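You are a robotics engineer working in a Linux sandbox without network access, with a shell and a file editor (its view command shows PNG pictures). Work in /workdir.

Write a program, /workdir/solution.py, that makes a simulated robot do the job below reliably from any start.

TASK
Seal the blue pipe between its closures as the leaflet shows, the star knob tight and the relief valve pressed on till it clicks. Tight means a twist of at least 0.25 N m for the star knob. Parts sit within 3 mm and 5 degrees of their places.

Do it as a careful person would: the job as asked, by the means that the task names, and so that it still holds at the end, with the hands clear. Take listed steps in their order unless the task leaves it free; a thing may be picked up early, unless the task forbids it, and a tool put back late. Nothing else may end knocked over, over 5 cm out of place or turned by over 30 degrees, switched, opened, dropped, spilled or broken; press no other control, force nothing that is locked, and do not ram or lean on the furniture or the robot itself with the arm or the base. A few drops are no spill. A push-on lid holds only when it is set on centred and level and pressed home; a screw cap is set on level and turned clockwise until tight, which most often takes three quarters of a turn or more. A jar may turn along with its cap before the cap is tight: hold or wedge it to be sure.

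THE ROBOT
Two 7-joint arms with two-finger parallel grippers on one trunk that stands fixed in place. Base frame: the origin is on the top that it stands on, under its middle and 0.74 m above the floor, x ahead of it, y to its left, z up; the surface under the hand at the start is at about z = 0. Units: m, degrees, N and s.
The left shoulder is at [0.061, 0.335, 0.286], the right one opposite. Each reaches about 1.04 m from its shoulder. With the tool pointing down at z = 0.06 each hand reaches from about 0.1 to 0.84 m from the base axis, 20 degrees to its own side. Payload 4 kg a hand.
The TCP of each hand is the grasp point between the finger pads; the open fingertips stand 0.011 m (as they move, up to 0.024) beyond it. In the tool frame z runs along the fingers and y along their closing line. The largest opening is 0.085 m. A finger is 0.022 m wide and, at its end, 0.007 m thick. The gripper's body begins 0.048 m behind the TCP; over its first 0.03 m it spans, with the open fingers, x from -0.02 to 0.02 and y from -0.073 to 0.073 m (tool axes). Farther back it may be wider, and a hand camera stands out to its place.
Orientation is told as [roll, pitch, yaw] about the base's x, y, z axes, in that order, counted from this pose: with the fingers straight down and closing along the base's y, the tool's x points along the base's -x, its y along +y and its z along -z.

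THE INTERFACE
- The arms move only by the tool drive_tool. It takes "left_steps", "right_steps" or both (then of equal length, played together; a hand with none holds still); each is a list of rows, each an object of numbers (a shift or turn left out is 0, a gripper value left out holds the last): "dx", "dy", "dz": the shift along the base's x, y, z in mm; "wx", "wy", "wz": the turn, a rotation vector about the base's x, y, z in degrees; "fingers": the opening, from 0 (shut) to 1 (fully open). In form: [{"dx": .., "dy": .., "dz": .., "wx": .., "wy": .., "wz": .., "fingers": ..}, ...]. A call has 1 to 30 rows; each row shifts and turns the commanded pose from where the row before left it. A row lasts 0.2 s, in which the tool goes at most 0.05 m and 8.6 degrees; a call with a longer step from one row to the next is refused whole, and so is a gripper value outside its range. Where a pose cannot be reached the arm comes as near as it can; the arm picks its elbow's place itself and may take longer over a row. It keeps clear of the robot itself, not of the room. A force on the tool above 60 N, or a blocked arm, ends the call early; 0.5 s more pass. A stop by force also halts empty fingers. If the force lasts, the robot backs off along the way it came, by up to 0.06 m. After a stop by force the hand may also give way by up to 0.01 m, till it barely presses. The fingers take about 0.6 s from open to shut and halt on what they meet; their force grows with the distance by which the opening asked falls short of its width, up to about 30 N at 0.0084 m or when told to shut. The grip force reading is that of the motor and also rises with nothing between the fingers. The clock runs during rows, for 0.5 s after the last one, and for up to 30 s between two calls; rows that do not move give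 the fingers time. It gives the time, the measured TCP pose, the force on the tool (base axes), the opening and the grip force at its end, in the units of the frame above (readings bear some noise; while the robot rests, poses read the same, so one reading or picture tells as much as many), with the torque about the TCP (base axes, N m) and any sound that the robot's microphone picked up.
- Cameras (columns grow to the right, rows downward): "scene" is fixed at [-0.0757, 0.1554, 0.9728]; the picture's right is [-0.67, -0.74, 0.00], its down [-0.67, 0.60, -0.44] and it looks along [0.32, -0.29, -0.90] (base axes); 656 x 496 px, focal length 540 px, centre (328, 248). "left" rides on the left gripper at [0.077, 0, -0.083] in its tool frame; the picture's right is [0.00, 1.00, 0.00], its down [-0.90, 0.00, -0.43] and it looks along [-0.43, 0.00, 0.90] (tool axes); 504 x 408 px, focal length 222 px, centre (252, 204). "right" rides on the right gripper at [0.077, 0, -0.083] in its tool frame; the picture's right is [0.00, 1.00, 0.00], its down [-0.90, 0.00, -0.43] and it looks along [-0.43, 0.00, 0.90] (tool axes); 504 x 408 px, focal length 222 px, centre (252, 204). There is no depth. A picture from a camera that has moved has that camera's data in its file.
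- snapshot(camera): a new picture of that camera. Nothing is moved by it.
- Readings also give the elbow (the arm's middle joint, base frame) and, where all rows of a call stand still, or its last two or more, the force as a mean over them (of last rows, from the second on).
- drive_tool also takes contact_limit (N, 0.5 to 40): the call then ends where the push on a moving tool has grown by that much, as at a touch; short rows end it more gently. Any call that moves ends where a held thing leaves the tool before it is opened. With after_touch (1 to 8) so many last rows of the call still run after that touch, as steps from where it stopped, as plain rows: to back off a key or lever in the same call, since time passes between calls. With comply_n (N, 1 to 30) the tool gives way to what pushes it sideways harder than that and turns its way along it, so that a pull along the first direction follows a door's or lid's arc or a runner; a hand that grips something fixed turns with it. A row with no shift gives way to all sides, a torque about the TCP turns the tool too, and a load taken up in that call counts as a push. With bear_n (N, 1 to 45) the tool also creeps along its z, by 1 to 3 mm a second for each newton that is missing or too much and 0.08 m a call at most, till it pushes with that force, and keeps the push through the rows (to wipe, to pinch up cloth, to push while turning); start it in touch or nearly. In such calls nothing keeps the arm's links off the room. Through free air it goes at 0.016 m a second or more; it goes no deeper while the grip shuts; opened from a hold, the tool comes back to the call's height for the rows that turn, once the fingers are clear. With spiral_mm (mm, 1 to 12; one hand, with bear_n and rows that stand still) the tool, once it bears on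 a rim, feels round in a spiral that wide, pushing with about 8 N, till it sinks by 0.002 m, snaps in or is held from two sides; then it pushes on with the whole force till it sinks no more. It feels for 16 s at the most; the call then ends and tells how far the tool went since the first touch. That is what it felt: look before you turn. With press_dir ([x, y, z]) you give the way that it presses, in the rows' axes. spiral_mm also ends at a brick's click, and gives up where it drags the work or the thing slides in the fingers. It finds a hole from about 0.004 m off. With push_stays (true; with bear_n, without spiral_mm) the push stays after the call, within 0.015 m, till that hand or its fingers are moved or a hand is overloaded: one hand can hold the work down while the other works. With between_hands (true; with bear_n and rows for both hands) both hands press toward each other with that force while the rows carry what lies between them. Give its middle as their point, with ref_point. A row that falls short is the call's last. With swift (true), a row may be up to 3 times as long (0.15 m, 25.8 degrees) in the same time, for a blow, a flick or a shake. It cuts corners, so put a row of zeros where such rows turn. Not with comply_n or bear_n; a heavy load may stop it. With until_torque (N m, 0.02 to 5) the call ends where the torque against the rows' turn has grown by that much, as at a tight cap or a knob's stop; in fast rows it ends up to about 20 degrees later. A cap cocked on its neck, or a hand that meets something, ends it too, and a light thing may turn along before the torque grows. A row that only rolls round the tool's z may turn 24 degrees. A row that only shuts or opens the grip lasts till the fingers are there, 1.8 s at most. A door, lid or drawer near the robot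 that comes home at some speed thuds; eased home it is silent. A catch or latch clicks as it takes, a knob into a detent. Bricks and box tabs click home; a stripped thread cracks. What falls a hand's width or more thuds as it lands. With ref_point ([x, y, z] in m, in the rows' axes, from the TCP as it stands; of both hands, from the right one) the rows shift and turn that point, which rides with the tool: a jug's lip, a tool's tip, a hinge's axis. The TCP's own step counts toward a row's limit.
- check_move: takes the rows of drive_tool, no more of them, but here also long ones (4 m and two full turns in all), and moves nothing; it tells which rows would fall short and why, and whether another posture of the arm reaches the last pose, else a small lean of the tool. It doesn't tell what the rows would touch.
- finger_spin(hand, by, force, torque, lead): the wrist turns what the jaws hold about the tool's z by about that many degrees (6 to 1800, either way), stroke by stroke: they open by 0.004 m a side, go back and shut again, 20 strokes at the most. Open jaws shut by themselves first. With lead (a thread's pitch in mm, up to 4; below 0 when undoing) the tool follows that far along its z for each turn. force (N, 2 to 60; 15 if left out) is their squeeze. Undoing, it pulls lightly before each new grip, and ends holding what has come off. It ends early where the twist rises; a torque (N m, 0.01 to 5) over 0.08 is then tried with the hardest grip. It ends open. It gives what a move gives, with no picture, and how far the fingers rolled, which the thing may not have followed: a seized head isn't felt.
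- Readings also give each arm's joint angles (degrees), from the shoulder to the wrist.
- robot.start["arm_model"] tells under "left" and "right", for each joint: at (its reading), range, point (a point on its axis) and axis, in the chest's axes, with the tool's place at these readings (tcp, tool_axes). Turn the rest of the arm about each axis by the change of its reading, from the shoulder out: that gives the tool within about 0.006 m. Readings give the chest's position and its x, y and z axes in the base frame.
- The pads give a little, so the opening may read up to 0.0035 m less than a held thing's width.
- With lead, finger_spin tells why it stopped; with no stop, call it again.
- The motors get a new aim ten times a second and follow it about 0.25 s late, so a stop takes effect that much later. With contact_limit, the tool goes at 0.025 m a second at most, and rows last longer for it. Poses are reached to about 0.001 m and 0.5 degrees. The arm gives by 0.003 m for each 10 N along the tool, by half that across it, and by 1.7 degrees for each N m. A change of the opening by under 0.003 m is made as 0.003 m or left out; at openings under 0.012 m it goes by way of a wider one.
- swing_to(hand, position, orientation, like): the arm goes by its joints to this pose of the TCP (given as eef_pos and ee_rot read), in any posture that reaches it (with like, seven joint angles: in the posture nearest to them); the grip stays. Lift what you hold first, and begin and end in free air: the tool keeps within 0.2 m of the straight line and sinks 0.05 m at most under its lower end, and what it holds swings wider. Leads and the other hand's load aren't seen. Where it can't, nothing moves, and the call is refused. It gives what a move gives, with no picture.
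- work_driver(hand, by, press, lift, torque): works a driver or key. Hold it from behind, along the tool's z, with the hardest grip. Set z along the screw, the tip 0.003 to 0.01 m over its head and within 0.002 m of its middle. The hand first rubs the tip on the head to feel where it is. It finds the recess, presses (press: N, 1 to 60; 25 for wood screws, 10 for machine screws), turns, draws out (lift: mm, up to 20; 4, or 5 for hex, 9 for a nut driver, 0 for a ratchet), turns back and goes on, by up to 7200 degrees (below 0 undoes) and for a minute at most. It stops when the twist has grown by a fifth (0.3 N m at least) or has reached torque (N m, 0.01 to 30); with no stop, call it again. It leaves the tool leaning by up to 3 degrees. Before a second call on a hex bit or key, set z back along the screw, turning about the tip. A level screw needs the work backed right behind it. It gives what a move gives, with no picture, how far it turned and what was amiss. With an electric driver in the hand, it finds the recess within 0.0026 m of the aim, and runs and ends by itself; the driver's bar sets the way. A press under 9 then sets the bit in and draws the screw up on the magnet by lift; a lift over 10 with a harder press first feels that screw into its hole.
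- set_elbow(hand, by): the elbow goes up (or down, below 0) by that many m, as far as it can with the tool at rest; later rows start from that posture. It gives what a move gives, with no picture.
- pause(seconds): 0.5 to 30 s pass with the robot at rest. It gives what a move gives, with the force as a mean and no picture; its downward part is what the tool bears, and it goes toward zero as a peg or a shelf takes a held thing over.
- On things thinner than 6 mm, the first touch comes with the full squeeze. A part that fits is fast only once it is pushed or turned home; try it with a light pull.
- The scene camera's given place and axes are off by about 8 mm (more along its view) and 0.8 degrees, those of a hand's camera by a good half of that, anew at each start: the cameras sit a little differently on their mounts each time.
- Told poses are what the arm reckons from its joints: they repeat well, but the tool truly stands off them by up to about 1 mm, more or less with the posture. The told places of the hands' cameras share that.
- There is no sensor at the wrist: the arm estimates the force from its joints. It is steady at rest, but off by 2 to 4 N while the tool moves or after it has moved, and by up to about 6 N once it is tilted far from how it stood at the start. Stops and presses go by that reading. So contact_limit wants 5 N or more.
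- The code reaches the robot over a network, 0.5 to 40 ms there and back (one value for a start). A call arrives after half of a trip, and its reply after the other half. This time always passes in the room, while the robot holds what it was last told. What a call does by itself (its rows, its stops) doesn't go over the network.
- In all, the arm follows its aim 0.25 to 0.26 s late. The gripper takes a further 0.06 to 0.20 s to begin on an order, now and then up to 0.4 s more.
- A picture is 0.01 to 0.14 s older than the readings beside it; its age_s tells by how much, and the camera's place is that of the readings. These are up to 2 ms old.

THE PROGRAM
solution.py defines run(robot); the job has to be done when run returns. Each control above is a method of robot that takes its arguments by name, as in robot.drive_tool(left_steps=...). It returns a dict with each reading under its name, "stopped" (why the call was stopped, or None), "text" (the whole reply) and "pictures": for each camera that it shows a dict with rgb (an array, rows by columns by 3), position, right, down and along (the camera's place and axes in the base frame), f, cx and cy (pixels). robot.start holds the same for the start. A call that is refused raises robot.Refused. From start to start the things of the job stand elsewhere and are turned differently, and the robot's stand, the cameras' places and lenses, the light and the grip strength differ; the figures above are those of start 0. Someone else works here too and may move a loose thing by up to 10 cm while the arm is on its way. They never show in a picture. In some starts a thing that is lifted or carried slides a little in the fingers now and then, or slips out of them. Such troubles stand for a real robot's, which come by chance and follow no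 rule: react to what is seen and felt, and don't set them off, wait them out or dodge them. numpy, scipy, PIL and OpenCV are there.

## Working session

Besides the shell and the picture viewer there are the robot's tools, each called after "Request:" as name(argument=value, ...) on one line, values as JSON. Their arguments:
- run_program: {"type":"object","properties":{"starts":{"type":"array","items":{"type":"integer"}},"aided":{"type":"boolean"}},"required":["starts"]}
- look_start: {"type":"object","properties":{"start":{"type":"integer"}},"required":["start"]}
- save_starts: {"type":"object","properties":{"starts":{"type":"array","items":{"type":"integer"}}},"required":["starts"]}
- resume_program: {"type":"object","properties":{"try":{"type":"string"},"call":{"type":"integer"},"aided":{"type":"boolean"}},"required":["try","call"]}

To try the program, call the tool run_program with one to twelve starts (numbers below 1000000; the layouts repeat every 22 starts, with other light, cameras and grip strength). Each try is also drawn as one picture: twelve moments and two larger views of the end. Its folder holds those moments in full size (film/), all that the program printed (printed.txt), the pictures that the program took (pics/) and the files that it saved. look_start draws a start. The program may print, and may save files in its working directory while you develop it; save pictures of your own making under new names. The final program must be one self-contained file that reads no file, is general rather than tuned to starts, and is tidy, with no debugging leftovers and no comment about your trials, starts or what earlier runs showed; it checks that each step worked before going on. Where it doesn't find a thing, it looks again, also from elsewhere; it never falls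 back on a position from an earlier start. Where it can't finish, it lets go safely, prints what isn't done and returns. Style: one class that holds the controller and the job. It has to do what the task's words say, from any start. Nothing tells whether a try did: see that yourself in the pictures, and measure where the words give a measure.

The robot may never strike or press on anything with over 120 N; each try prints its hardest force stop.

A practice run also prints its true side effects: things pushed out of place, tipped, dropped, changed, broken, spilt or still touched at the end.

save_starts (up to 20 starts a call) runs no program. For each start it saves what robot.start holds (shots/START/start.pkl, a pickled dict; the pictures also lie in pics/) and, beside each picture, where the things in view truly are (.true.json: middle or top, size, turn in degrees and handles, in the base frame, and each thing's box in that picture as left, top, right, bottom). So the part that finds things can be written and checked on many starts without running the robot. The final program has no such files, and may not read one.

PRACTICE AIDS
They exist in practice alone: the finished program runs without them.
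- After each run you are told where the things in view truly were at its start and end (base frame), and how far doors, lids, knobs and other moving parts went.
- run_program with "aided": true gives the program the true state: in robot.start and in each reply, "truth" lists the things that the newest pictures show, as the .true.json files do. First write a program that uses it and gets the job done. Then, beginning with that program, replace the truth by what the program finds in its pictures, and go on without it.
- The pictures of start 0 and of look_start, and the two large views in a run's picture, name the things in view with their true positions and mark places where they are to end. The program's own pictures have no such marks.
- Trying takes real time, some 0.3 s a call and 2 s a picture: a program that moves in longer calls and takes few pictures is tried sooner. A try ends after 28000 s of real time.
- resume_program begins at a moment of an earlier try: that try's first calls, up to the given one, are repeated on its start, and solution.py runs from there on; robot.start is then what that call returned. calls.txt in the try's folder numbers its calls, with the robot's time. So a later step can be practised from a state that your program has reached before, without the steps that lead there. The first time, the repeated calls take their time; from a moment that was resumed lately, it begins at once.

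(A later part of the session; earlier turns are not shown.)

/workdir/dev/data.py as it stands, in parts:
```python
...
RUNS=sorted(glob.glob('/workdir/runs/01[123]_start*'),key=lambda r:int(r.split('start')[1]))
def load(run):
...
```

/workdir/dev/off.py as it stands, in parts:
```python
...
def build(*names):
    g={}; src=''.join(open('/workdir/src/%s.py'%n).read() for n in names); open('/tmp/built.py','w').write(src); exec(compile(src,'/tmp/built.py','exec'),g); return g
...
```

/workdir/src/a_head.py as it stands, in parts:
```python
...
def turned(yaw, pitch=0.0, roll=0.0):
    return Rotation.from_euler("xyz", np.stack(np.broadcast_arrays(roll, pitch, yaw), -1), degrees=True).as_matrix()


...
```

```bash
cd /workdir; cat dev/core1.py; echo ------; cat dev/exp1.py; echo ------; cat dev/collect.py
```

```text
from types import SimpleNamespace as Bag

import cv2
import numpy as np
from scipy.spatial.transform import Rotation

HANDS = ("left", "right")
UP = np.array([0.0, 0.0, 1.0])
FINGERS_DOWN = np.diag([-1.0, 1.0, -1.0])
FULL_OPENING = 0.085
TRUNK = [((0, 0, 0), (0, 0, 0.02), 0.06), ((-0.09, 0, 0.09), (0.055, 0, 0.09), 0.036),
         ((0, 0, 0.1), (-0.165, 0, 0.71), 0.03), ((-0.13, -0.07, 0.82), (-0.13, 0.07, 0.82), 0.09)]


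class Setback(Exception):
    pass


def unit(v):
    return v / np.maximum(np.linalg.norm(v, axis=-1, keepdims=True), 1e-12)


def pointing(yaw, tilt, roll=0.0):
    angles = np.stack(np.broadcast_arrays(roll, tilt, yaw), -1)
    return Rotation.from_euler("xyz", angles, degrees=True).as_matrix() @ FINGERS_DOWN


def from_segment(points, start, end):
    span = end - start
    share = np.clip(((points - start) * span).sum(-1) / (span * span).sum(-1), 0, 1)
    return np.linalg.norm(points - start - share[..., None] * span, axis=-1)


def fingertip(width):
    return 0.011 + 0.92 * (np.sqrt(0.0572 ** 2 - (width / 2 - 0.0047) ** 2) - 0.0429)


class Core:
    def __init__(self, robot):
        self.robot = robot
        self.state = robot.start
        self.arms = {hand: self.read_arm(hand) for hand in HANDS}
        self.random = np.random.default_rng(0)
        self.things = {}
        self.walls = []
        self.load = dict.fromkeys(HANDS)

    # Readings and kinematics

    def position(self, hand):
        return np.array(self.state[hand + "_eef_pos"])

    def rotation(self, hand):
        roll, pitch, yaw = self.state[hand + "_ee_rot"]
        return pointing(yaw, pitch, roll)

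    def joints(self, hand):
        return np.radians(self.state[hand + "_joint angles"])

    def width(self, hand):
        return self.state[hand + "_grip_width"]

    def read_arm(self, hand):
        model, chest = self.state["arm_model"][hand], np.array(self.state["chest position"])
        arm = Bag(at=np.radians(model["at"]), points=model["point"] + chest, axes=unit(np.array(model["axis"])),
                  tcp=model["tcp"] + chest, tool=Rotation.from_matrix(np.transpose(model["tool_axes"])).as_matrix())
        arm.low, arm.high = np.radians(model["range"]).T
        arm.cross = np.cross(np.eye(3), arm.axes[:, None])
        tcp, tool, points, axes = (x[0] for x in self.forward(arm, np.zeros((1, 7))))
        arm.shoulder = np.append(points[0, :2], points[1, 2])
        arm.lengths = np.diff([*points[1::2, 2], tcp[2]])
        arm.signs, arm.upright = np.sign(axes.sum(1)), tool
        return arm

    @staticmethod
    def forward(arm, joints):
        turn, shift = np.tile(np.eye(3), (len(joints), 1, 1)), np.zeros((len(joints), 3))
        points, axes = [], []
        for i, angle in enumerate((joints - arm.at).T[:, :, None, None]):
            points.append(turn @ arm.points[i] + shift)
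            axes.append(turn @ arm.axes[i])
            cross = arm.cross[i]
            turn = turn @ (np.eye(3) + np.sin(angle) * cross + (1 - np.cos(angle)) * (cross @ cross))
            shift = points[-1] - turn @ arm.points[i]
        return turn @ arm.tcp + shift, turn @ arm.tool, np.stack(points, 1), np.stack(axes, 1)

    def converge(self, arm, joints, position, rotation, rounds):
        for step in range(rounds + 1):
            tcp, tool, points, axes = self.forward(arm, joints)
            error = np.hstack([position - tcp, np.cross(tool, rotation, axis=-2).sum(-1) / 2])
            if step < rounds:
                rates = np.concatenate([np.cross(axes, tcp[:, None] - points), axes], 2)
                normal = rates.transpose(0, 2, 1) @ rates + 2e-5 * np.eye(6)
                joints = joints + np.clip((rates @ np.linalg.solve(normal, error[..., None]))[..., 0], -0.3, 0.3)
        room = np.minimum(joints - arm.low, arm.high - joints).min(1)
        return joints, np.where(np.linalg.norm(error, axis=1) < 1e-3, room, -1.0)

    def postures(self, arm, position, rotation, swivels=(0, -25, 25)):
        def euler(matrix, flip):
            sign = np.where(flip, -1.0, 1.0)
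            return [np.arctan2(sign * matrix[:, 1, 2], sign * matrix[:, 0, 2]),
                    sign * np.arccos(np.clip(matrix[:, 2, 2], -1, 1)),
                    np.arctan2(sign * matrix[:, 2, 1], -sign * matrix[:, 2, 0])]

        upper, fore, hand = arm.lengths
        index, swivel, flip = (x.ravel() for x in np.meshgrid(np.arange(len(position)), np.radians(swivels), [0, 1]))
        reach = position[index] - hand * rotation[index, :, 2] - arm.shoulder
        span, along = np.linalg.norm(reach, axis=1, keepdims=True), unit(reach)
        cosine = np.clip((upper ** 2 + span ** 2 - fore ** 2) / (2 * upper * span), -1, 1)
        above = unit(UP - along * along[:, 2:])
        outward = np.cos(swivel)[:, None] * above + np.sin(swivel)[:, None] * np.cross(along, above)
        first = cosine * along + np.sqrt(1 - cosine ** 2) * outward
        second, hinge = unit(reach - upper * first), np.cross(outward, along)
        shoulder, elbow = (np.stack([np.cross(hinge, link), hinge, link], 2) for link in (first, second))
        wrist = elbow.transpose(0, 2, 1) @ rotation[index] @ arm.upright.T
        bend = np.arccos(np.clip((first * second).sum(1), -1, 1))
        joints = arm.signs * np.stack([*euler(shoulder, shoulder[:, 2, 0] > 0), bend, *euler(wrist, flip)], 1)
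        near = (bend > 0.3) & (np.abs(joints[:, 4]) < 2.4) & np.all((joints > arm.low) & (joints < arm.high), 1)
        index = index[near]
        joints, room = self.converge(arm, joints[near], position[index], rotation[index], 3)
        return joints[room > 0.06], index[room > 0.06]

    def track(self, arm, joints, shift):
        position, rotation = self.forward(arm, joints)[:2]
        count = int(np.linalg.norm(shift, axis=-1).max(initial=0) / 0.025) + 1
        path, room = [joints], np.ones(len(joints))
        for step in range(1, count + 1):
            joints, left = self.converge(arm, joints, position + shift * step / count, rotation, 2)
            smooth = (np.abs(joints - path[-1]).max(1) < 0.35) & (joints[:, 3] > 0.3)
            room = np.minimum(room, np.where(smooth, left, -1))
            path.append(joints)
        return np.stack(path, 1), room

    # Clearance

    @staticmethod
    def hand_balls(width):
        tip, half = fingertip(width), width / 2
        pads = [(x, half + 0.0035, tip - back, 0.0045) for x in (-0.007, 0.007) for back in (0.004, 0.016, 0.03)]
        side = [(0, half + 0.007, tip - 0.024, 0.008), (0, half + 0.012, tip - 0.046, 0.016),
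                (0, half + 0.016, tip - 0.064, 0.018), (0, 0.046, -0.075, 0.02), (0, 0.014, -0.068, 0.02),
                (0.05, 0.024, -0.172, 0.026)]
        middle = [(0.082, 0, -0.096, 0.02), (0.055, 0, -0.112, 0.012), (0.022, 0, -0.105, 0.017),
                  (-0.022, 0, -0.105, 0.017), (0, 0, -0.122, 0.042), (0, 0, -0.16, 0.043), (0, 0, -0.2, 0.043),
                  (0, 0, -0.24, 0.043), (0, 0, -0.275, 0.048), (0, 0, -0.31, 0.054)]
        mirror = (1, -1, 1, 1)
        return np.vstack([pads, np.multiply(pads, mirror), side, np.multiply(side, mirror), middle])

    def balls(self, hand, joints, width, load=None):
        tcp, tool, points, _ = self.forward(self.arms[hand], joints)
        local = self.hand_balls(width) if load is None else np.vstack([self.hand_balls(width), load])
        share = np.linspace(0, 1, 8)[:-1, None]
        shoulder, elbow, wrist = (points[:, i, None] for i in (1, 3, 5))
        centres = np.concatenate([elbow + share * (shoulder - elbow), wrist + (1 - share) * (elbow - wrist),
                                  tcp[:, None] + local[:, :3] @ tool.transpose(0, 2, 1)], 1)
        radii = np.concatenate([np.full(7, 0.055), [0.06], np.full(6, 0.046), local[:, 3]])
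        return centres, radii, points

    @staticmethod
    def distance(solid, points):
        local = (points - solid.centre) @ solid.axes
        if solid.kind == "wedge":
            return (local @ solid.faces[:, :3].T - solid.faces[:, 3]).max(-1)
        if solid.kind == "drum":
            local = np.stack([np.hypot(local[..., 0], local[..., 1]), local[..., 2]], -1)
        beyond = np.abs(local) - solid.half
        return np.linalg.norm(np.maximum(beyond, 0), axis=-1) + np.minimum(beyond.max(-1), 0)

    def clearance(self, hand, joints, width, load=None, touching=(), without=(), other=True):
        centres, radii, points = self.balls(hand, joints, width, load)
        grips = np.zeros(len(radii), bool)
        grips[14:26] = grips[48:] = True
        grips[[26, 32]] = True
        gaps = np.where(grips & ("table" in touching), 1.0, centres[..., 2] - radii)
        for name, solids in self.things.items():
            for solid in solids if name not in without else ():
                gap = self.distance(solid, centres) - radii
                gaps = np.minimum(gaps, np.where(grips & (name in touching), 1.0, gap))
        for normal, offset in self.walls:
            gaps = np.minimum(gaps, offset - centres @ normal - radii)
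        body = [from_segment(centres, np.array(a), np.array(b)) - radii - r for a, b, r in TRUNK]
        for name, arm in self.arms.items():
            skip = 9 if name == hand else 0
            body.append(from_segment(centres[:, skip:], arm.shoulder * (1, 1, 0), arm.shoulder) - radii[skip:] - 0.052)
        body.append(from_segment(centres[:, 13:], points[:, 1, None], points[:, 3, None]) - radii[13:] - 0.048)
        if other:
            name = HANDS[hand == "left"]
            fixed, sizes, _ = self.balls(name, self.joints(name)[None], self.width(name))
            coarse = np.r_[0:14, 15, 21, 27, 33, 28, 34, 31, 37, 38, 42:48]
            gap = np.sqrt(np.maximum((centres ** 2).sum(-1)[..., None] + (fixed[0, coarse] ** 2).sum(-1)
                                     - 2 * centres @ fixed[0, coarse].T, 0)) - sizes[coarse]
            body.append(gap.min(-1) - radii - 0.02)
        return gaps.min(1), np.min([gap.min(1) for gap in body], 0)

    # Travel in free air

    def route(self, hand, goal):
        arm, start = self.arms[hand], self.joints(hand)

        def margins(joints):
            return np.stack(self.clearance(hand, joints, self.width(hand), self.load[hand]), 1)

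        ends = np.array([start, goal])
        wanted, at_ends = np.array([0.035, 0.025]), margins(ends)

        def free_share(a, b):
            share = np.linspace(0, 1, int(np.abs((b - a) * LEVERS).sum() / 0.02) + 2)
            joints = a + share[:, None] * (b - a)
            away = np.abs((joints[:, None] - ends) * LEVERS).sum(2)
            needed = np.minimum(wanted, (at_ends - 0.004 + 0.04 * away[..., None]).min(1))
            blocked = np.any(margins(joints) < needed, 1)
            return share[max(blocked.argmax() - 2, 0)] if blocked.any() else 1.0

        def grow(tree, target):
            parent = min(tree, key=lambda path: np.abs((path[-1] - target) * LEVERS).sum())
            share = free_share(parent[-1], target)
            if share > 0:
                tree.append(parent + [parent[-1] + share * (target - parent[-1])])
            return share

        trees = [[start]], [[goal]]
        joined = free_share(start, goal) == 1
        path = [start, goal]
        for attempt in range(400):
            if joined:
                break
            middle = start + self.random.random() * (goal - start)
            spread = np.array([0.7, 0.4, 0.5, 0.5, 0.5, 0.5, 0.8]) * min(0.4 + attempt / 60, 1.6)
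            target = np.clip(middle + spread * self.random.normal(size=7), arm.low + 0.1, arm.high - 0.1)
            target[3] = max(target[3], 0.5)
            one, two = trees[attempt % 2], trees[1 - attempt % 2]
            if grow(one, target) > 0 and grow(two, one[-1][-1]) == 1:
                joined, path = True, trees[0][-1] + trees[1][-1][-2::-1]
        if not joined:
            return None
        for _ in range(40 if len(path) > 2 else 0):
            i, j = sorted(self.random.choice(len(path) - 1, 2, replace=False))
            a, b = (path[k] + self.random.random() * (path[k + 1] - path[k]) for k in (i, j))
            if free_share(a, b) == 1:
                path = path[:i + 1] + [a, b] + path[j + 1:]
        short = [0]
        while short[-1] < len(path) - 1:
            last = short[-1]
            short.append(next(k for k in range(len(path) - 1, last, -1)
                              if k == last + 1 or free_share(path[last], path[k]) == 1))
        return [path[k] for k in short]

    def call(self, control, **arguments):
        self.state = getattr(self.robot, control)(**arguments)
        return self.state["stopped"]

    def swing(self, hand, start, goal):
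        arm = self.arms[hand]
        tcp, tool = self.forward(arm, np.linspace(start, goal, 9))[:2]
        sags = tcp[:, 2].min() < min(tcp[0, 2], tcp[-1, 2]) - 0.02
        if sags or from_segment(tcp, tcp[0], tcp[-1] + 1e-6).max() > 0.08 or np.abs(goal - start).max() > 1.6:
            self.swing(hand, start, (start + goal) / 2)
            self.swing(hand, (start + goal) / 2, goal)
            return
        angles = Rotation.from_matrix(tool[-1] @ FINGERS_DOWN).as_euler("xyz", degrees=True)
        stopped = self.call("swing_to", hand=hand, position=tcp[-1].tolist(), orientation=angles.tolist(),
                            like=np.degrees(goal).tolist())
        if stopped:
            raise Setback(stopped)

    def travel(self, hand, goal):
        path = self.route(hand, goal)
        if path is None:
            raise Setback("no free way for the %s arm" % hand)
        for start, end in zip(path, path[1:]):
            self.swing(hand, start, end)

    def make_way(self, hand, centres, radii):
        def gap(joints):
            own, sizes, _ = self.balls(hand, joints, self.width(hand))
            return np.array([(np.linalg.norm(one[:, None] - centres, axis=2) - radii - sizes[:, None]).min()
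                             for one in own])

        arm, now = self.arms[hand], self.joints(hand)
        if gap(now[None])[0] > 0.07:
            return
        grid = np.meshgrid(np.radians(np.arange(-150, 151, 15)), np.radians([-15, 0, 20]), np.radians([45, 70, 95]))
        turn, lean, bend = (x.ravel() for x in grid)
        joints = np.stack([turn, lean, 0 * turn, bend, 0 * turn, np.minimum(np.pi - lean - bend, 1.7),
                           np.full(len(turn), np.clip(now[6], -2.8, 2.8))], 1)
        room, body = self.clearance(hand, joints, self.width(hand))
        joints = joints[(room > 0.04) & (body > 0.03)]
        cost = np.abs((joints - now) * LEVERS).sum(1) - 15 * np.minimum(gap(joints), 0.12)
        self.travel(hand, joints[cost.argmin()])

    # Straight moves

    def drive(self, hand, position, rotation=None, step=0.03, **options):
        shift = 1000 * (position - self.position(hand))
        turn = np.zeros(3) if rotation is None else Rotation.from_matrix(
            rotation @ self.rotation(hand).T).as_rotvec(degrees=True)
        count = min(30, int(max(np.linalg.norm(shift) / (1000 * step), np.linalg.norm(turn) / 6)) + 1)
        row = dict(zip(("dx", "dy", "dz", "wx", "wy", "wz"), (np.append(shift, turn) / count).tolist()))
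        return self.call("drive_tool", **{hand + "_steps": [row] * count}, **options)

    def grip(self, hand, width):
        return self.call("drive_tool", **{hand + "_steps": [{"fingers": min(width / FULL_OPENING, 1.0)}]})


LEVERS = np.array([0.5, 0.55, 0.4, 0.45, 0.25, 0.3, 0.08])
------
import time
def frame(axis):
    a=unit(np.array(axis,float)); x=unit(np.cross([0.3,0.9,0.1],a)); return np.c_[x,np.cross(a,x),a]
def drum(foot,r,z0,z1,axis=UP): return Bag(kind='drum',centre=np.array(foot)+np.array(axis)*(z0+z1)/2,axes=frame(axis),half=np.array([r,(z1-z0)/2]))
def zrot(d): return Rotation.from_euler('z',d,degrees=True).as_matrix()
SIZE={'low':(.02,.016),'core':(.0105,.114),'pipe':(.02,.12),'up':(.02,.016),'top':(.026,.02),'knob':(.019,.023),'valve':(.011,.04)}
class Exp(Core):
    def setup(s,T):
        s.foot={}
        for n,(x,y,yaw) in T.items():
            p=np.array([x,y,0.008 if n=='core' else 0])
            if n=='base':
                R=zrot(yaw); s.rod=p-0.025*R[:,0]; s.nip=p+0.05*R[:,0]
                s.things['base']=[Bag(kind='box',centre=p+[0,0,.01],axes=R,half=np.array([.08,.045,.01])),drum(s.nip,.01,0,.038)]
                s.things['rod']=[drum(s.rod,.004,0,.187)]
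            elif n=='leaf':
                F=np.array([[1,0,0,.21],[-1,0,0,.21],[0,1,0,.0965],[0,-.81,.59,.81*.0965],[0,0,1,.265]])
                s.things[n]=[Bag(kind='wedge',centre=p,axes=zrot(yaw),faces=F)]
            else:
                s.foot[n]=p; s.things[n]=[drum(p,SIZE[n][0],0,SIZE[n][1])]
        s.things['peg']=[drum(s.foot['core']*[1,1,0],.03,0,.008)]
    def anchor(s,tilt,w,low,deep=0):
        ax=-0.008*np.clip(tilt/20,-1,1)*(deep==0); t=np.radians(tilt)
        a=np.array([ax,0,fingertip(w)-deep]); R=pointing(0,tilt)
        lowest=min((R@[x,0,fingertip(w)])[2] for x in(-.011,.011))
        return a,low+(R@a)[2]-lowest
    def spots(s,hand,point,a,tilt,rise,w,touch,without=(),load=None):
        arm=s.arms[hand]; R=pointing(np.arange(0,360,15.),tilt); P=point-R@a
        q,i=s.postures(arm,P,R)
        if not len(q): return None
        path,room=s.track(arm,q,UP*rise)
        c,b=s.clearance(hand,path.reshape(-1,7),w,None,touch,without,other=False)
        c=c.reshape(len(q),-1).min(1);b=b.reshape(len(q),-1).min(1)
        sc=np.minimum(c,.025)*40+np.minimum(b,.04)*25+np.minimum(room,.3)*3
        sc[(c<.003)|(b<.01)|(room<.05)]=-9
        return Bag(path=path,P=P[i],R=R[i],sc=sc,c=c,b=b,room=room)
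    def plan(s,n,goal,top,tilts,w,low,deep=0,hands=HANDS):
        best=None
        for hand in hands:
            for tilt in tilts:
                a,h=s.anchor(tilt,w,low,deep)
                A=s.spots(hand,s.foot[n]+UP*h,a,tilt,.07,w+.018,('table',n,'peg'))
                B=s.spots(hand,goal+UP*h,a,tilt,top+.03-goal[2],w+.012,('base','rod','stack'),(n,))
                if A is None or B is None: continue
                tot=np.minimum(A.sc[:,None],B.sc[None])*2+A.sc[:,None]+B.sc[None]-.02*abs(tilt)-.1*np.abs(A.path[:,None,-1]-B.path[None,:,-1]).sum(2)-.1*np.abs(A.path[:,-1]-s.joints(hand)).sum(1)[:,None]
                i,j=np.unravel_index(tot.argmax(),tot.shape)
                if best is None or tot[i,j]>best.tot: best=Bag(tot=tot[i,j],hand=hand,tilt=tilt,a=a,h=h,A=A,B=B,i=i,j=j,w=w,n=n)
        b=best; print('plan',n,b.hand,b.tilt,'tot',b.tot,'pick',b.A.c[b.i],b.A.b[b.i],np.degrees(b.A.path[b.i,0]),'place',b.B.c[b.j],b.B.b[b.j],np.degrees(b.B.path[b.j,0]))
        return b
    def show(s,tag,hand,*names):
        st=s.state; snd=[l for l in st['text'].split('\n') if not any(l.startswith(k) for k in('left_','right_','chest','time_s','left joints','right joints'))]
        print(tag,'t',st['time_s'],st[hand+'_eef_pos'],st[hand+'_ee_rot'],'F',st[hand+'_contact_force'],'T',st[hand+'_wrist_torque'],'w',st[hand+'_grip_width'],st[hand+'_grip_force'],snd)
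    def truth(s,hand,*names):
        r=s.robot.snapshot(camera=hand)
        print('   truth',[(t['name'],t['centre'],t['yaw'],t['tilt'],t['foot_top_z']) for t in r['truth'] if t['name'] in names])
    def settle(s,hand,P,R,n=3):
        for k in range(n):
            e=np.linalg.norm(P-s.position(hand)); w=np.degrees(Rotation.from_matrix(R@s.rotation(hand).T).magnitude())
            if e<.0004 and w<.2: break
            s.drive(hand,P,R)
        print('   settled',k,(s.position(hand)-P)*1000,Rotation.from_matrix(s.rotation(hand)@R.T).as_rotvec(degrees=True))
    def pick(s,b):
        hand=b.hand; c,r,_=s.balls(hand,np.vstack([b.A.path[b.i,[0,-1]],b.B.path[b.j,[0,-1]]]),b.w)
        s.make_way(HANDS[hand=='left'],c.reshape(-1,3),np.tile(r,4))
        s.grip(hand,b.w+.018); s.travel(hand,b.A.path[b.i,-1]); s.show('hover',hand)
        P,R=b.A.P[b.i],b.A.R[b.i]
        s.drive(hand,P+UP*.01,R); s.settle(hand,P,R); s.grip(hand,0); s.show('grip',hand)
        b.off=s.rotation(hand).T@(s.foot[b.n]-s.position(hand)); b.off[1]=0; b.axis=s.rotation(hand)[2].copy(); 
        b.off[1]=-b.axis[1]*(b.h)
        s.drive(hand,P+UP*.07,R); s.show('lift',hand)
        r,H=SIZE[b.n]; s.load[hand]=np.array([[*(b.off+b.axis*z),r] for z in np.arange(min(H/2,r),H,.02)]); del s.things[b.n]
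        s.travel(hand,b.B.path[b.j,-1]); s.show('over',hand)
        R=b.B.R[b.j]; b.R=Rotation.from_rotvec(np.cross(R@b.axis,UP)).as_matrix()@R
    def at(s,b,p): return np.array(p)-b.R@b.off
    def drop(s,b,back):
        s.grip(b.hand,b.w+.012); s.load[b.hand]=None; s.drive(b.hand,s.position(b.hand)+UP*back,b.R); s.show('back',b.hand)
T6=dict(base=(.193,.079,-68),low=(.04,.133,0),core=(.246,.294,0),pipe=(.233,.401,0),up=(.145,-.093,0),top=(.13,-.168,0),knob=(.242,-.108,0),valve=(.335,-.104,68),leaf=(.471,.124,-89))
------
import json,pickle
CAMERA=np.array([0.0769,0,-0.0828]); SIGHT=np.array([-np.sin(.55),0,np.cos(.55)])
class Col(Exp):
    def look_at(s,target,distance,tilts=(0,15,30),jit=0):
        yaw,tilt=(x.ravel() for x in np.meshgrid(np.arange(0,360,20)+20*s.random.random(),tilts))
        R=pointing(yaw,tilt); P=target-R@(CAMERA+distance*SIGHT); best=None
        for hand in HANDS:
            q,i=s.postures(s.arms[hand],P,R)
            if not len(q): continue
            room,body=s.clearance(hand,q,.085,other=False); both=s.clearance(hand,q,.085)[1]
            cam=P[i]+R[i]@CAMERA
            c,r,_=s.balls(hand,q,.085)
            hid=(from_segment(c[:,:14],cam[:,None],np.array(target))-r[:14]).min(1)<.03
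            cost=np.abs((q-s.joints(hand))*LEVERS).sum(1)+(both<.03)*1.0+hid*2+jit*s.random.random(len(q))
            for o in s.origins: cost+=1.5*np.exp(-((cam-o)**2).sum(1)/(0.3*distance)**2)
            cost[(room<.036)|(body<.026)]=99
            k=cost.argmin()
            if best is None or cost[k]<best[0]: best=cost[k],hand,q[k],cam[k]
        if best is None or best[0]>90: print('no view',target); return
        _,hand,q,cam=best
        c,r,_=s.balls(hand,q[None],.085)
        try:
            s.make_way(HANDS[hand=='left'],np.vstack([c[0],np.linspace(cam,target,6)]),np.r_[r,np.zeros(6)])
            s.travel(hand,q)
        except (Setback,ValueError,s.robot.Refused) as e: print('fail',repr(e)); return
        s.origins.append(cam); s.snap(hand,target,distance)
    def snap(s,cam,target=None,distance=None):
        r=s.robot.snapshot(camera=cam); s.note(r)
        s.log.append(dict(cam=cam,target=target,distance=distance,state={k:v for k,v in s.state.items() if k not in('pictures','truth','text','arm_model')},pic=r['pictures'][cam]))
    def note(s,r):
        for t in r.get('truth') or []: s.seen[t['name'],tuple(t['centre'])]=t
def run(robot):
    s=Col(robot); s.origins=[]; s.log=[]; s.seen={}; s.note(robot.start)
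    for cam in('scene','left','right'): s.log.append(dict(cam=cam,target=None,distance=None,state={k:v for k,v in s.state.items() if k not in('pictures','truth','text','arm_model')},pic=robot.start['pictures'][cam]))
    C=[s.balls(h,s.joints(h)[None],.085) for h in HANDS]
    c=np.vstack([x[0][0] for x in C]+[[t[1] for t in TRUNK]]); r=np.r_[C[0][1],C[1][1],[t[2] for t in TRUNK]]
    for a in np.radians(np.arange(0,360,30)):
        n=np.array([np.cos(a),np.sin(a),0]); s.walls.append((n,(c@n+r).max()+.04))
    for h in HANDS: s.drive(h,np.maximum(s.position(h),[-9,-9,.34]))
    s.things['unknown']=[Bag(kind='box',centre=np.array([0,0,-.72]),axes=np.eye(3),half=np.array([3,3,1.]))]
    s.things['unknown'][0].centre[2]=-.73
    old=s.clearance
    def cl(hand,joints,width,load=None,touching=(),without=(),other=True):
        a,b=old(hand,joints,width,load,touching,('unknown',),other)
        if 'unknown' in s.things:
            c,r,_=s.balls(hand,joints,width); a=np.minimum(a,(c[:,8:,2]-r[8:]).min(1)-.27)
        return a,b
    s.clearance=cl
    for t in[(.2,.22,0),(.2,-.22,0),(.15,0,0),(.3,-.4,0)]: s.look_at(np.array(t),.55)
    s.snap('scene')
    T=list(s.seen.values()); print(len(T),[t['name'] for t in T])
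    leaf=[t for t in T if t['name']=='leaflet']
    if leaf:
        del s.things['unknown']; L=leaf[0]; R=zrot(L['yaw']); p=np.array(L['centre'])*[1,1,0]
        s.things['leaf']=[Bag(kind='wedge',centre=p,axes=R,faces=np.array([[1,0,0,.21],[-1,0,0,.21],[0,1,0,.0965],[0,-.81,.59,.81*.0965],[0,0,1,.265]]))]
        s.walls=[(zrot(a)@R[:,1],(zrot(a)@R[:,1])@p+.1) for a in(-20,0,20)]
        parts=[t for t in T if t['name'] in('pipe seal','filler core','test pipe','top closure','star knob','relief valve','bottom closure')]
        for k,t in enumerate(parts): s.things[k]=[drum(np.array(t['centre'])*[1,1,0],.04,0,t['foot_top_z'][1])]
        for t in parts+[t for t in parts if t['name']=='bottom closure']*2:
            p=np.array(t['centre']); base=t['name']=='bottom closure'
            if base: p[2]=.04
            s.look_at(p,.3 if base else .23,(-15,0,15,30),.7)
    for e in s.log: e['pic']={k:np.array(v) if k!='rgb' else None for k,v in e['pic'].items()}
    pickle.dump(dict(log=s.log,truth=list(s.seen.values()),start={k:v for k,v in robot.start.items() if k!='pictures'}),open('log.pkl','wb'))
```

```bash
cd /workdir; cat dev/off.py dev/o5.py dev/data.py dev/truth.py dev/job1.py dev/job2.py dev/mont.py dev/meas.py; ls runs; cat shots/0/pics/*scene.true.json | head -c 3000
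```

```text
import sys,pickle,glob,numpy as np,cv2,time
sys.path.insert(0,'/workdir/dev')
from data import RUNS,load
def build(*names):
    g={}; src=''.join(open('/workdir/src/%s.py'%n).read() for n in names); open('/tmp/built.py','w').write(src); exec(compile(src,'/tmp/built.py','exec'),g); return g
class Fake:
    class Refused(Exception): pass
    def __init__(s,start): s.start=start
np.set_printoptions(precision=2,suppress=True,linewidth=200)
NAMES={'seal':'pipe seal','filler core':'filler core','pipe':'test pipe','top closure':'top closure','star knob':'star knob','relief valve':'relief valve'}
from off import *
import meas
globals().update(build('a_head','b_robot','c_see'))
rows=[]; prow=[]
for run in RUNS:
    L=load(run); job=PipeTestJob(Fake(L['start'])); T=L['truth']; t0=time.time()
    if not T: continue
    for e in L['log']:
        job.state=e['state']; v=job.look(e['cam'],e['pic']); used=set()
        for t in T:
            if t['name']=='bottom closure':
                c=np.array(t['centre'])*FLAT; P=c+block((-80,80),(-45,45),20)@turned(t['yaw']).T
                prow.append(dict(n=L['n'],f=e['file'],cam=e['cam'],d=np.linalg.norm(c-v.origin),vis=visible(v,P).mean(),g=[(g.quality,g.shown,np.linalg.norm(g.centre-c)) for g in v.guesses]))
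            kind=[k for k in PARTS if NAMES.get(k.name)==t['name']]
            if not kind: continue
            kind=kind[0]; c=np.array(t['centre']); R=turned(t['yaw'],t['tilt']); vis=visible(v,c+kind.corners@R.T).mean(); u=uncertainty(v,c)
            m=[f for f in v.found if f.kind.colour==kind.colour and f.kind is not PEG and np.linalg.norm(f.centre-c)<.02+2*u]
            f=max(m,key=lambda f:f.quality,default=None); used|={id(x) for x in m}
            rows.append(dict(n=L['n'],f=e['file'],cam=e['cam'],name=kind.name,tilt=t['tilt'],vis=vis,u=u,d=np.linalg.norm(c-v.origin),px=project(v,c),q=f.quality if f else 0,err=np.linalg.norm(f.centre-c) if f else 0,
                ok=bool(f and f.kind is kind and (abs(f.turn[:,2]@R[:,2]) if kind.alike else f.turn[:,2]@R[:,2])>.95),got=f and (f.kind.name,round(angle_between(f.turn[:,2],R[:,2])))))
        for f in v.found:
            if id(f) not in used and not(f.kind is PEG and any(t['name']=='filler core' and np.linalg.norm((f.centre-t['centre'])[:2])<.04 for t in T)):
                rows.append(dict(n=L['n'],f=e['file'],cam=e['cam'],name='false',got=f.kind.name,q=f.quality,px=project(v,f.centre),c=f.centre,d=np.linalg.norm(f.centre-v.origin)))
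        if e is L['log'][2] or e is L['log'][min(6,len(L['log'])-1)] or e is L['log'][-1]:
            out=[]
            for t in T:
                kind=[k for k in PARTS if NAMES.get(k.name)==t['name']]
                if kind:
                    B=job.believed(kind[0]); f=min(B,key=lambda f:np.linalg.norm(f.centre-t['centre']),default=None)
                    out.append(t['name'].split()[1][:4]+('-' if not f else '%.0f%s'%(1e3*np.linalg.norm(f.centre-t['centre']),'' if same_rest(f,Bag(kind=kind[0],turn=turned(t['yaw'],t['tilt']))) else 'X')))
                if t['name']=='bottom closure': out.append('plate'+('%.0f'%(1e3*np.linalg.norm((job.plate.centre-t['centre'])[:2])) if job.plate else '-'))
            print('    ',len(job.loose),*out)
    w=job.wall; print(L['n'],'%.1f s/pic'%((time.time()-t0)/len(L['log'])),round(heading(w.turn[:,1]),1),round(w.centre@w.turn[:,1],3),flush=True)
pickle.dump((rows,prow),open('det.pkl','wb'))
import pickle,glob,cv2,numpy as np,os
RUNS=sorted(glob.glob('/workdir/runs/01[123]_start*'),key=lambda r:int(r.split('start')[1]))
def load(run):
    L=pickle.load(open(run+'/log.pkl','rb')); fs=sorted(glob.glob(run+'/pics/*.png'))
    fs=[run+'/pics/000_%s.png'%c for c in('scene','left','right')]+[f for f in fs if '/000_' not in f]
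    assert len(fs)==len(L['log']),(run,len(fs),len(L['log']))
    for e,f in zip(L['log'],fs):
        assert f.endswith(e['cam']+'.png'); e['file']=f
        e['pic']={k:(v if v is None or v.ndim else v.item()) for k,v in e['pic'].items()}; e['pic']['rgb']=cv2.imread(f)[...,::-1].copy()
    L['n']=int(run.split('start')[1])
    if L['n'] in(2,20):
        L['log']=[e for e in L['log'] if e['state']['time_s']<22]
    L['start']['pictures']={e['cam']:e['pic'] for e in L['log'][:3]}
    return L
import fitgrip as fg
from scipy.spatial.transform import Rotation as Rot
def cam(L,e):
    c=dict(e['pic']); c['cx']-=.5;c['cy']-=.5
    if e['cam']=='scene': return c
    d=pickle.load(open('/workdir/dev/cal.pkl','rb'))[L['n'],e['cam']]; A=np.array([c['right'],c['down'],c['along']]); T=A.T@fg.A0
    c['position']=np.array(e['state'][e['cam']+'_eef_pos'])+T@(fg.C0+d[:3]-[-.0002,0,.0004])
    c['right'],c['down'],c['along']=Rot.from_rotvec(d[3:6]).as_matrix()@A@(T@Rot.from_rotvec([0,np.radians(.12),0]).as_matrix()@T.T).T
    return c
import json,pickle
def truth(s):
    seen={}
    for c in ['scene','left','right']:
        try: d=json.load(open(f'/workdir/shots/{s}/pics/000_{c}.true.json'))
        except: continue
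        for t in d['things']:
            seen[(t['name'],tuple(t['centre']))]=t
    return list(seen.values())
def start(s): return pickle.load(open(f'/workdir/shots/{s}/start.pkl','rb'))
def run(robot):
    np.set_printoptions(precision=3,suppress=True,linewidth=200)
    s=Exp(robot); s.setup(T6); s.rod=np.array([.1836,.1018,0])
    def stack(n,name,z,tilts,w,low,deep=0,press=12):
        b=s.plan(n,s.rod+UP*z,.187,tilts,w,low,deep); s.pick(b); h=b.hand
        s.settle(h,s.at(b,s.rod+UP*.192),b.R); s.truth(h,name)
        s.drive(h,s.at(b,s.rod+UP*.175),b.R,contact_limit=8); s.show('in',h)
        if z<.16: s.drive(h,s.at(b,s.rod+UP*(z+.02)),b.R,contact_limit=8); s.show('down',h); s.settle(h,s.at(b,s.rod+UP*(z+.018)),b.R)
        s.drive(h,s.at(b,s.rod+UP*(z-.01)),b.R,step=.002,contact_limit=press); s.show('seat',h); print('   foot z',s.position(h)+s.rotation(h)@b.off)
        s.truth(h,name,'bottom closure')
        return b
    for n,name,z,tilts,w,low,deep in [('low','pipe seal',.017,[-30],.032,.0075,0),('core','filler core',.017,[-30,-20,0],.021,.098,.008),('pipe','test pipe',.023,[0,-15,15],.04,.1,.008),
          ('up','pipe seal',.133,[0,-15,15,-30],.04,.0105,0),('top','top closure',.145,[0,-15,15,-30],.052,.005,0)]:
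        b=stack(n,name,z,tilts,w,low,deep); s.drop(b,max(.21-z-low,.05)); s.truth(b.hand,name,'bottom closure')
        s.things.setdefault('stack',[]).append(drum(s.rod,SIZE[n][0],z,z+SIZE[n][1]))
def run(robot):
    np.set_printoptions(precision=4,suppress=True,linewidth=200)
    robot.start['arm_model']=AM6
    s=Exp(robot); h='left'
    for by,tq in[(720,.2),(30,.3),(30,.4),(30,.5),(30,.6),(20,.8),(20,1.2)]:
        s.call('finger_spin',hand=h,by=by,lead=1.25,torque=tq); s.show('spin %s'%tq,h); s.truth(h,'star knob','bottom closure')
import sys,glob
from PIL import Image,ImageDraw
def mont(fs,out,cols=4,scale=1.0,crop=None):
    ims=[Image.open(f).convert('RGB') for f in fs]
    if crop: ims=[i.crop(crop) for i in ims]
    w=int(max(i.size[0] for i in ims)*scale);h=int(max(i.size[1] for i in ims)*scale)
    W=Image.new('RGB',(w*cols,h*((len(ims)+cols-1)//cols)))
    for i,(im,f) in enumerate(zip(ims,fs)):
        im=im.resize((int(im.size[0]*scale),int(im.size[1]*scale)),Image.LANCZOS)
        ImageDraw.Draw(im).text((3,3),f.split('/')[-1],fill=(255,0,255))
        W.paste(im,((i%cols)*w,(i//cols)*h))
    W.save(out)
if __name__=='__main__':
    mont(sys.argv[4:],sys.argv[1],int(sys.argv[2]),float(sys.argv[3]))
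import numpy as np,cv2,json,glob
import fitgrip as fg
from tri import *
from scipy.spatial.transform import Rotation as Rot
S=np.load('/workdir/dev/S.npy')+[0,0,0.0015]
_cal={}
def cal(run,h):
    if (run,h) not in _cal:
        D=[]
        for f in sorted(glob.glob(f'/workdir/runs/{run}/pics/*_{h}.png'))[:8]:
            d,e,n,ok,r=fg.fit(cv2.imread(f).astype(np.float32).mean(2),S)
            if ok.sum()>120 and np.median(np.abs(r))<0.2: D.append(d)
        print(h,len(D),np.median(D,0)*1000,np.std(D,0)*1000); _cal[run,h]=np.median(D,0)
    return _cal[run,h]
def cam(run,name):
    c=json.load(open(f'/workdir/runs/{run}/pics/{name}.json')); h=name.split('_')[1]
    c['rgb']=cv2.imread(f'/workdir/runs/{run}/pics/{name}.png')[...,::-1]
    c['cx']-=.5;c['cy']-=.5
    if h=='scene': return c
    d=cal(run,h); A=np.array([c['right'],c['down'],c['along']]); T=A.T@fg.A0
    c['position']=np.array(c['position'])+T@d[:3]
    c['right'],c['down'],c['along']=Rot.from_rotvec(d[3:6]).as_matrix()@A
    return c
def proj(c,P):
    P=np.atleast_2d(P)-np.array(c['position']); z=P@np.array(c['along'])
    return np.c_[c['cx']+c['f']*(P@np.array(c['right']))/z, c['cy']+c['f']*(P@np.array(c['down']))/z]
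def crop(c,centre,half,circles=(),size=480,gamma=0.6,axis=(0,0,1)):
    centre=np.array(centre); u=proj(c,centre)[0]; k=size/(2*half*c['f']/((centre-c['position'])@c['along']))
    M=np.array([[k,0,size/2-k*u[0]],[0,k,size/2-k*u[1]]])
    im=cv2.warpAffine((255*(c['rgb']/255.)**gamma).astype(np.uint8),M,(size,size),flags=cv2.INTER_CUBIC)
    t=np.linspace(0,2*np.pi,48)
    for p,r in circles:
        for q in proj(c,np.array(p)+r*np.c_[np.cos(t),np.sin(t),0*t]):
            cv2.circle(im,tuple(int(round(x)) for x in (q-u)*k+size/2),1,(0,255,0),-1)
    return im
def sheet(ims,cols=4,out='/workdir/pics/t.png'):
    while len(ims)%cols: ims.append(ims[0]*0)
    cv2.imwrite(out,np.vstack([np.hstack(ims[i:i+cols]) for i in range(0,len(ims),cols)])[...,::-1])
001_start0
004_start6
005_start6
006_start6
007_start6
008_start6
009_start6
010_start6
011_start1
011_start16
011_start3
012_start0
012_start10
012_start11
012_start2
012_start4
012_start5
012_start7
012_start8
012_start9
013_start12
013_start13
013_start14
013_start15
013_start17
013_start18
013_start19
013_start20
013_start21
013_start28cat: 'shots/0/pics/*scene.true.json': No such file or directory
```

View /workdir/start0/pics/000_scene.png

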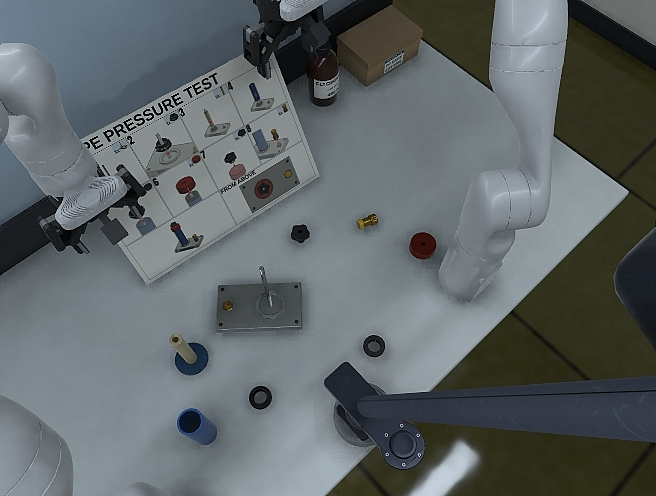

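```bash
cd /workdir/dev; cat > o9.py <<'E'
from off import *
from truth import truth
globals().update(build('a_head','b_robot','c_see'))
names=set()
for run in RUNS:
    L=load(run); T=L['truth']
    if not T: continue
    names|={t['name'] for t in T}
    leaf=[t for t in T if t['name']=='leaflet']
    if not leaf: continue
    R=turned(leaf[0]['yaw']); c=np.array(leaf[0]['centre'])
    print(L['n'],round(leaf[0]['yaw']),' '.join('%s(%d,%d)'%(t['name'].split()[-1][:5],*(100*((t['centre']-c)@R)[:2])) for t in T if t['name']!='leaflet'))
print(names)
E
python3 o9.py; cd ..; grep -h -o 'stopped[^,]*\|sound[^,]*' -r runs/0{07,08,09,10}*/printed.txt | sort | uniq -c | head; head -30 runs/010_start6/printed.txt | cut -c1-600
```

```text
1 -99 closu(6,-32) seal(-8,-36) core(-19,-27) pipe(-17,-35) seal(21,-27) closu(31,-33) knob(20,-14) bottl(41,14) peg(-19,-27) valve(29,-22)
2 -97 closu(-4,-21) seal(-25,-42) core(-15,-38) pipe(-23,-28) seal(8,-32) closu(19,-40) knob(13,-15) valve(24,-24) bottl(31,16) box(49,18) peg(-15,-38) closu(-4,-21)
3 -35 closu(0,-27) seal(-16,-27) core(-20,-15) pipe(-28,-24) seal(17,-36) closu(24,-37) knob(16,-24) valve(21,-29) peg(-20,-15) bottl(48,7)
4 -76 closu(1,-34) seal(-17,-39) core(-12,-18) pipe(-22,-26) seal(8,-50) closu(33,-40) knob(22,-34) valve(33,-20) peg(-12,-18) bottl(58,-3) box(76,-7)
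5 -102 closu(20,-21) seal(11,-38) core(5,-20) pipe(-10,-29) seal(34,-30) closu(45,-33) knob(31,-6) valve(34,-22) bottl(53,22) peg(5,-20)
7 -102 closu(0,-31) seal(-6,-44) core(-26,-33) pipe(-15,-32) seal(5,-45) closu(25,-36) knob(4,-18) valve(18,-23) bottl(30,14) box(47,17) peg(-26,-33)
8 -87 closu(2,-21) seal(-11,-25) pipe(-32,-37) seal(8,-44) closu(26,-31) knob(15,-22) valve(15,-31) bottl(45,8) box(63,7) core(-18,-33) peg(-18,-33)
9 -96 closu(10,-28) seal(-13,-36) core(-11,-22) pipe(-24,-35) seal(24,-38) closu(33,-29) knob(23,-28) valve(20,-14) bottl(46,14) peg(-11,-22)
10 -39 closu(-16,-29) seal(-30,-35) core(-28,-13) pipe(-42,-33) seal(-3,-42) closu(8,-40) knob(0,-17) valve(-1,-30) peg(-28,-13)
11 -95 closu(-4,-21) seal(-5,-35) core(-22,-32) pipe(-25,-43) seal(12,-24) knob(19,-21) valve(28,-19) bottl(38,17) box(56,18) closu(28,-31) peg(-22,-32)
12 -79 closu(-1,-24) seal(-7,-40) core(-20,-15) pipe(-18,-43) seal(10,-26) closu(25,-44) knob(21,-29) valve(26,-16) peg(-20,-15) bottl(50,1) box(68,-1)
13 -72 closu(0,-27) seal(-15,-24) core(-22,-16) pipe(-28,-34) seal(10,-38) closu(21,-46) knob(13,-30) valve(23,-20) bottl(52,-5) peg(-22,-16) box(69,-10)
16 83 closu(-6,-41) seal(-25,-45) core(-24,-23) pipe(-35,-41) seal(14,-31) closu(20,-46) knob(12,-24) valve(21,-36) peg(-24,-23) bottl(32,9)
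17 -99 closu(10,-26) seal(0,-50) core(-5,-28) pipe(-12,-36) seal(34,-26) closu(43,-41) knob(25,-33) valve(40,-14) peg(-5,-28) bottl(52,16)
18 -31 closu(-3,-34) seal(-13,-46) core(-24,-32) pipe(-33,-21) seal(9,-46) closu(5,-52) knob(13,-36) valve(24,-42) peg(-24,-32) bottl(47,-5)
20 -98 closu(17,-28) seal(2,-24) core(-9,-18) pipe(-17,-34) seal(20,-41) closu(41,-32) knob(30,-26) valve(43,-15) bottl(50,15) box(68,18) peg(-9,-18) closu(18,-33) seal(4,-31) core(-6,-33) pipe(-22,-36) seal(20,-42) peg(-6,-33) core(-6,-33) seal(7,-33) core(1,-38) pipe(-22,-36) peg(1,-38)
28 -89 closu(4,-27) seal(-1,-43) core(-17,-22) pipe(-28,-23) seal(21,-32) closu(28,-34) knob(22,-23) valve(22,-13) peg(-17,-22) bottl(46,11) box(64,10)
{'top closure', 'retain box', 'reagent bottle', 'pipe seal', 'star knob', 'test pipe', 'core peg', 'leaflet', 'bottom closure', 'relief valve', 'filler core'}
      2 stopped in row 1 (left hand): the force on the tool changed by as much as was asked; the commanded pose now lies on the row's line
      1 stopped in row 10 (right hand): the force on the tool changed by as much as was asked; the commanded pose now lies on the row's line
      1 stopped in row 12 (right hand): the force on the tool changed by as much as was asked; the commanded pose now lies on the row's line
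      1 stopped in row 16 (left hand): the force on the tool changed by as much as was asked; the commanded pose now lies on the row's line
      2 stopped in row 5 (right hand): the force on the tool changed by as much as was asked; the commanded pose now lies on the row's line
      1 stopped in row 9 (left hand): the force on the tool changed by as much as was asked; the commanded pose now lies on the row's line
      1 stopped in row 9 (right hand): the force on the tool changed by as much as was asked; the commanded pose now lies on the row's line
      7 stopped: the twist at the wrist rose to the torque asked for']
spin 0.2 t 392.0 [0.1852, 0.1036, 0.2043] [-0.3, -0.3, 138.5] F [0.8, -0.7, 1.8] T [0.16, 0.32, 0.0] w 0.0524 0.0 ['fingers rolled: 2.0', 'strokes: 2', 'stopped: the twist at the wrist rose to the torque asked for']
   truth [('bottom closure', [0.195, 0.084, 0.094], -64.0, 0, [0.0, 0.187]), ('star knob', [0.186, 0.103, 0.183], -114.0, 0, [0.172, 0.195])]
spin 0.3 t 404.0 [0.1853, 0.1037, 0.2043] [-0.2, -0.4, 129.1] F [0.8, 1.4, 0.9] T [-0.07, 0.14, 0.02] w 0.0524 0.0 ['fingers rolled: 2.0', 'strokes: 2', 'stopped: the twist at the wrist rose to the torque asked for']
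   truth [('bottom closure', [0.195, 0.084, 0.094], -64.0, 0, [0.0, 0.187]), ('star knob', [0.186, 0.103, 0.183], -125.0, 0, [0.172, 0.195])]
spin 0.4 t 415.6 [0.1855, 0.1035, 0.2044] [-0.1, -0.4, 124.9] F [-0.2, -2.4, 0.3] T [0.6, 0.12, 0.06] w 0.0532 0.0 ['fingers rolled: 1.0', 'strokes: 2', 'stopped: the twist at the wrist rose to the torque asked for']
   truth [('bottom closure', [0.195, 0.084, 0.094], -64.0, 0, [0.0, 0.187]), ('star knob', [0.186, 0.103, 0.183], -128.0, 0, [0.172, 0.195])]
spin 0.5 t 427.4 [0.1856, 0.1034, 0.2044] [-0.1, -0.3, 120.7] F [-0.6, -1.2, 1.8] T [0.19, 0.12, 0.0] w 0.0532 0.1 ['fingers rolled: 1.0', 'strokes: 2', 'stopped: the twist at the wrist rose to the torque asked for']
   truth [('bottom closure', [0.195, 0.084, 0.094], -64.0, 0, [0.0, 0.187]), ('star knob', [0.186, 0.103, 0.183], -132.0, 0, [0.172, 0.195])]
spin 0.6 t 439.4 [0.1857, 0.1032, 0.2044] [0.0, -0.3, 114.3] F [-0.2, -0.4, 1.3] T [0.26, 0.26, -0.06] w 0.0524 0.0 ['fingers rolled: 1.0', 'strokes: 2', 'stopped: the twist at the wrist rose to the torque asked for']
   truth [('bottom closure', [0.195, 0.084, 0.094], -64.0, 0, [0.0, 0.187]), ('star knob', [0.186, 0.103, 0.183], -138.0, 0, [0.172, 0.195])]
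spin 0.8 t 451.4 [0.1858, 0.1027, 0.2045] [0.0, -0.2, 105.1] F [-2.0, 0.0, -0.1] T [0.12, -0.05, 0.08] w 0.0524 0.2 ['fingers rolled: 1.0', 'strokes: 2', 'stopped: the twist at the wrist rose to the torque asked for']
   truth [('bottom closure', [0.195, 0.084, 0.094], -64.0, 0, [0.0, 0.187]), ('star knob', [0.186, 0.103, 0.183], -147.0, 0, [0.172, 0.195])]
spin 1.2 t 457.2 [0.1859, 0.1032, 0.2041] [0.0, -0.1, 85.2] F [0.8, -0.4, 1.1] T [0.28, 0.04, 0.06] w 0.0528 0.1 ['fingers rolled: 20.0', 'strokes: 1']
   truth [('bottom closure', [0.195, 0.084, 0.094], -65.0, 0, [0.0, 0.187]), ('star knob', [0.186, 0.103, 0.183], -149.0, 0, [0.172, 0.195])]
```

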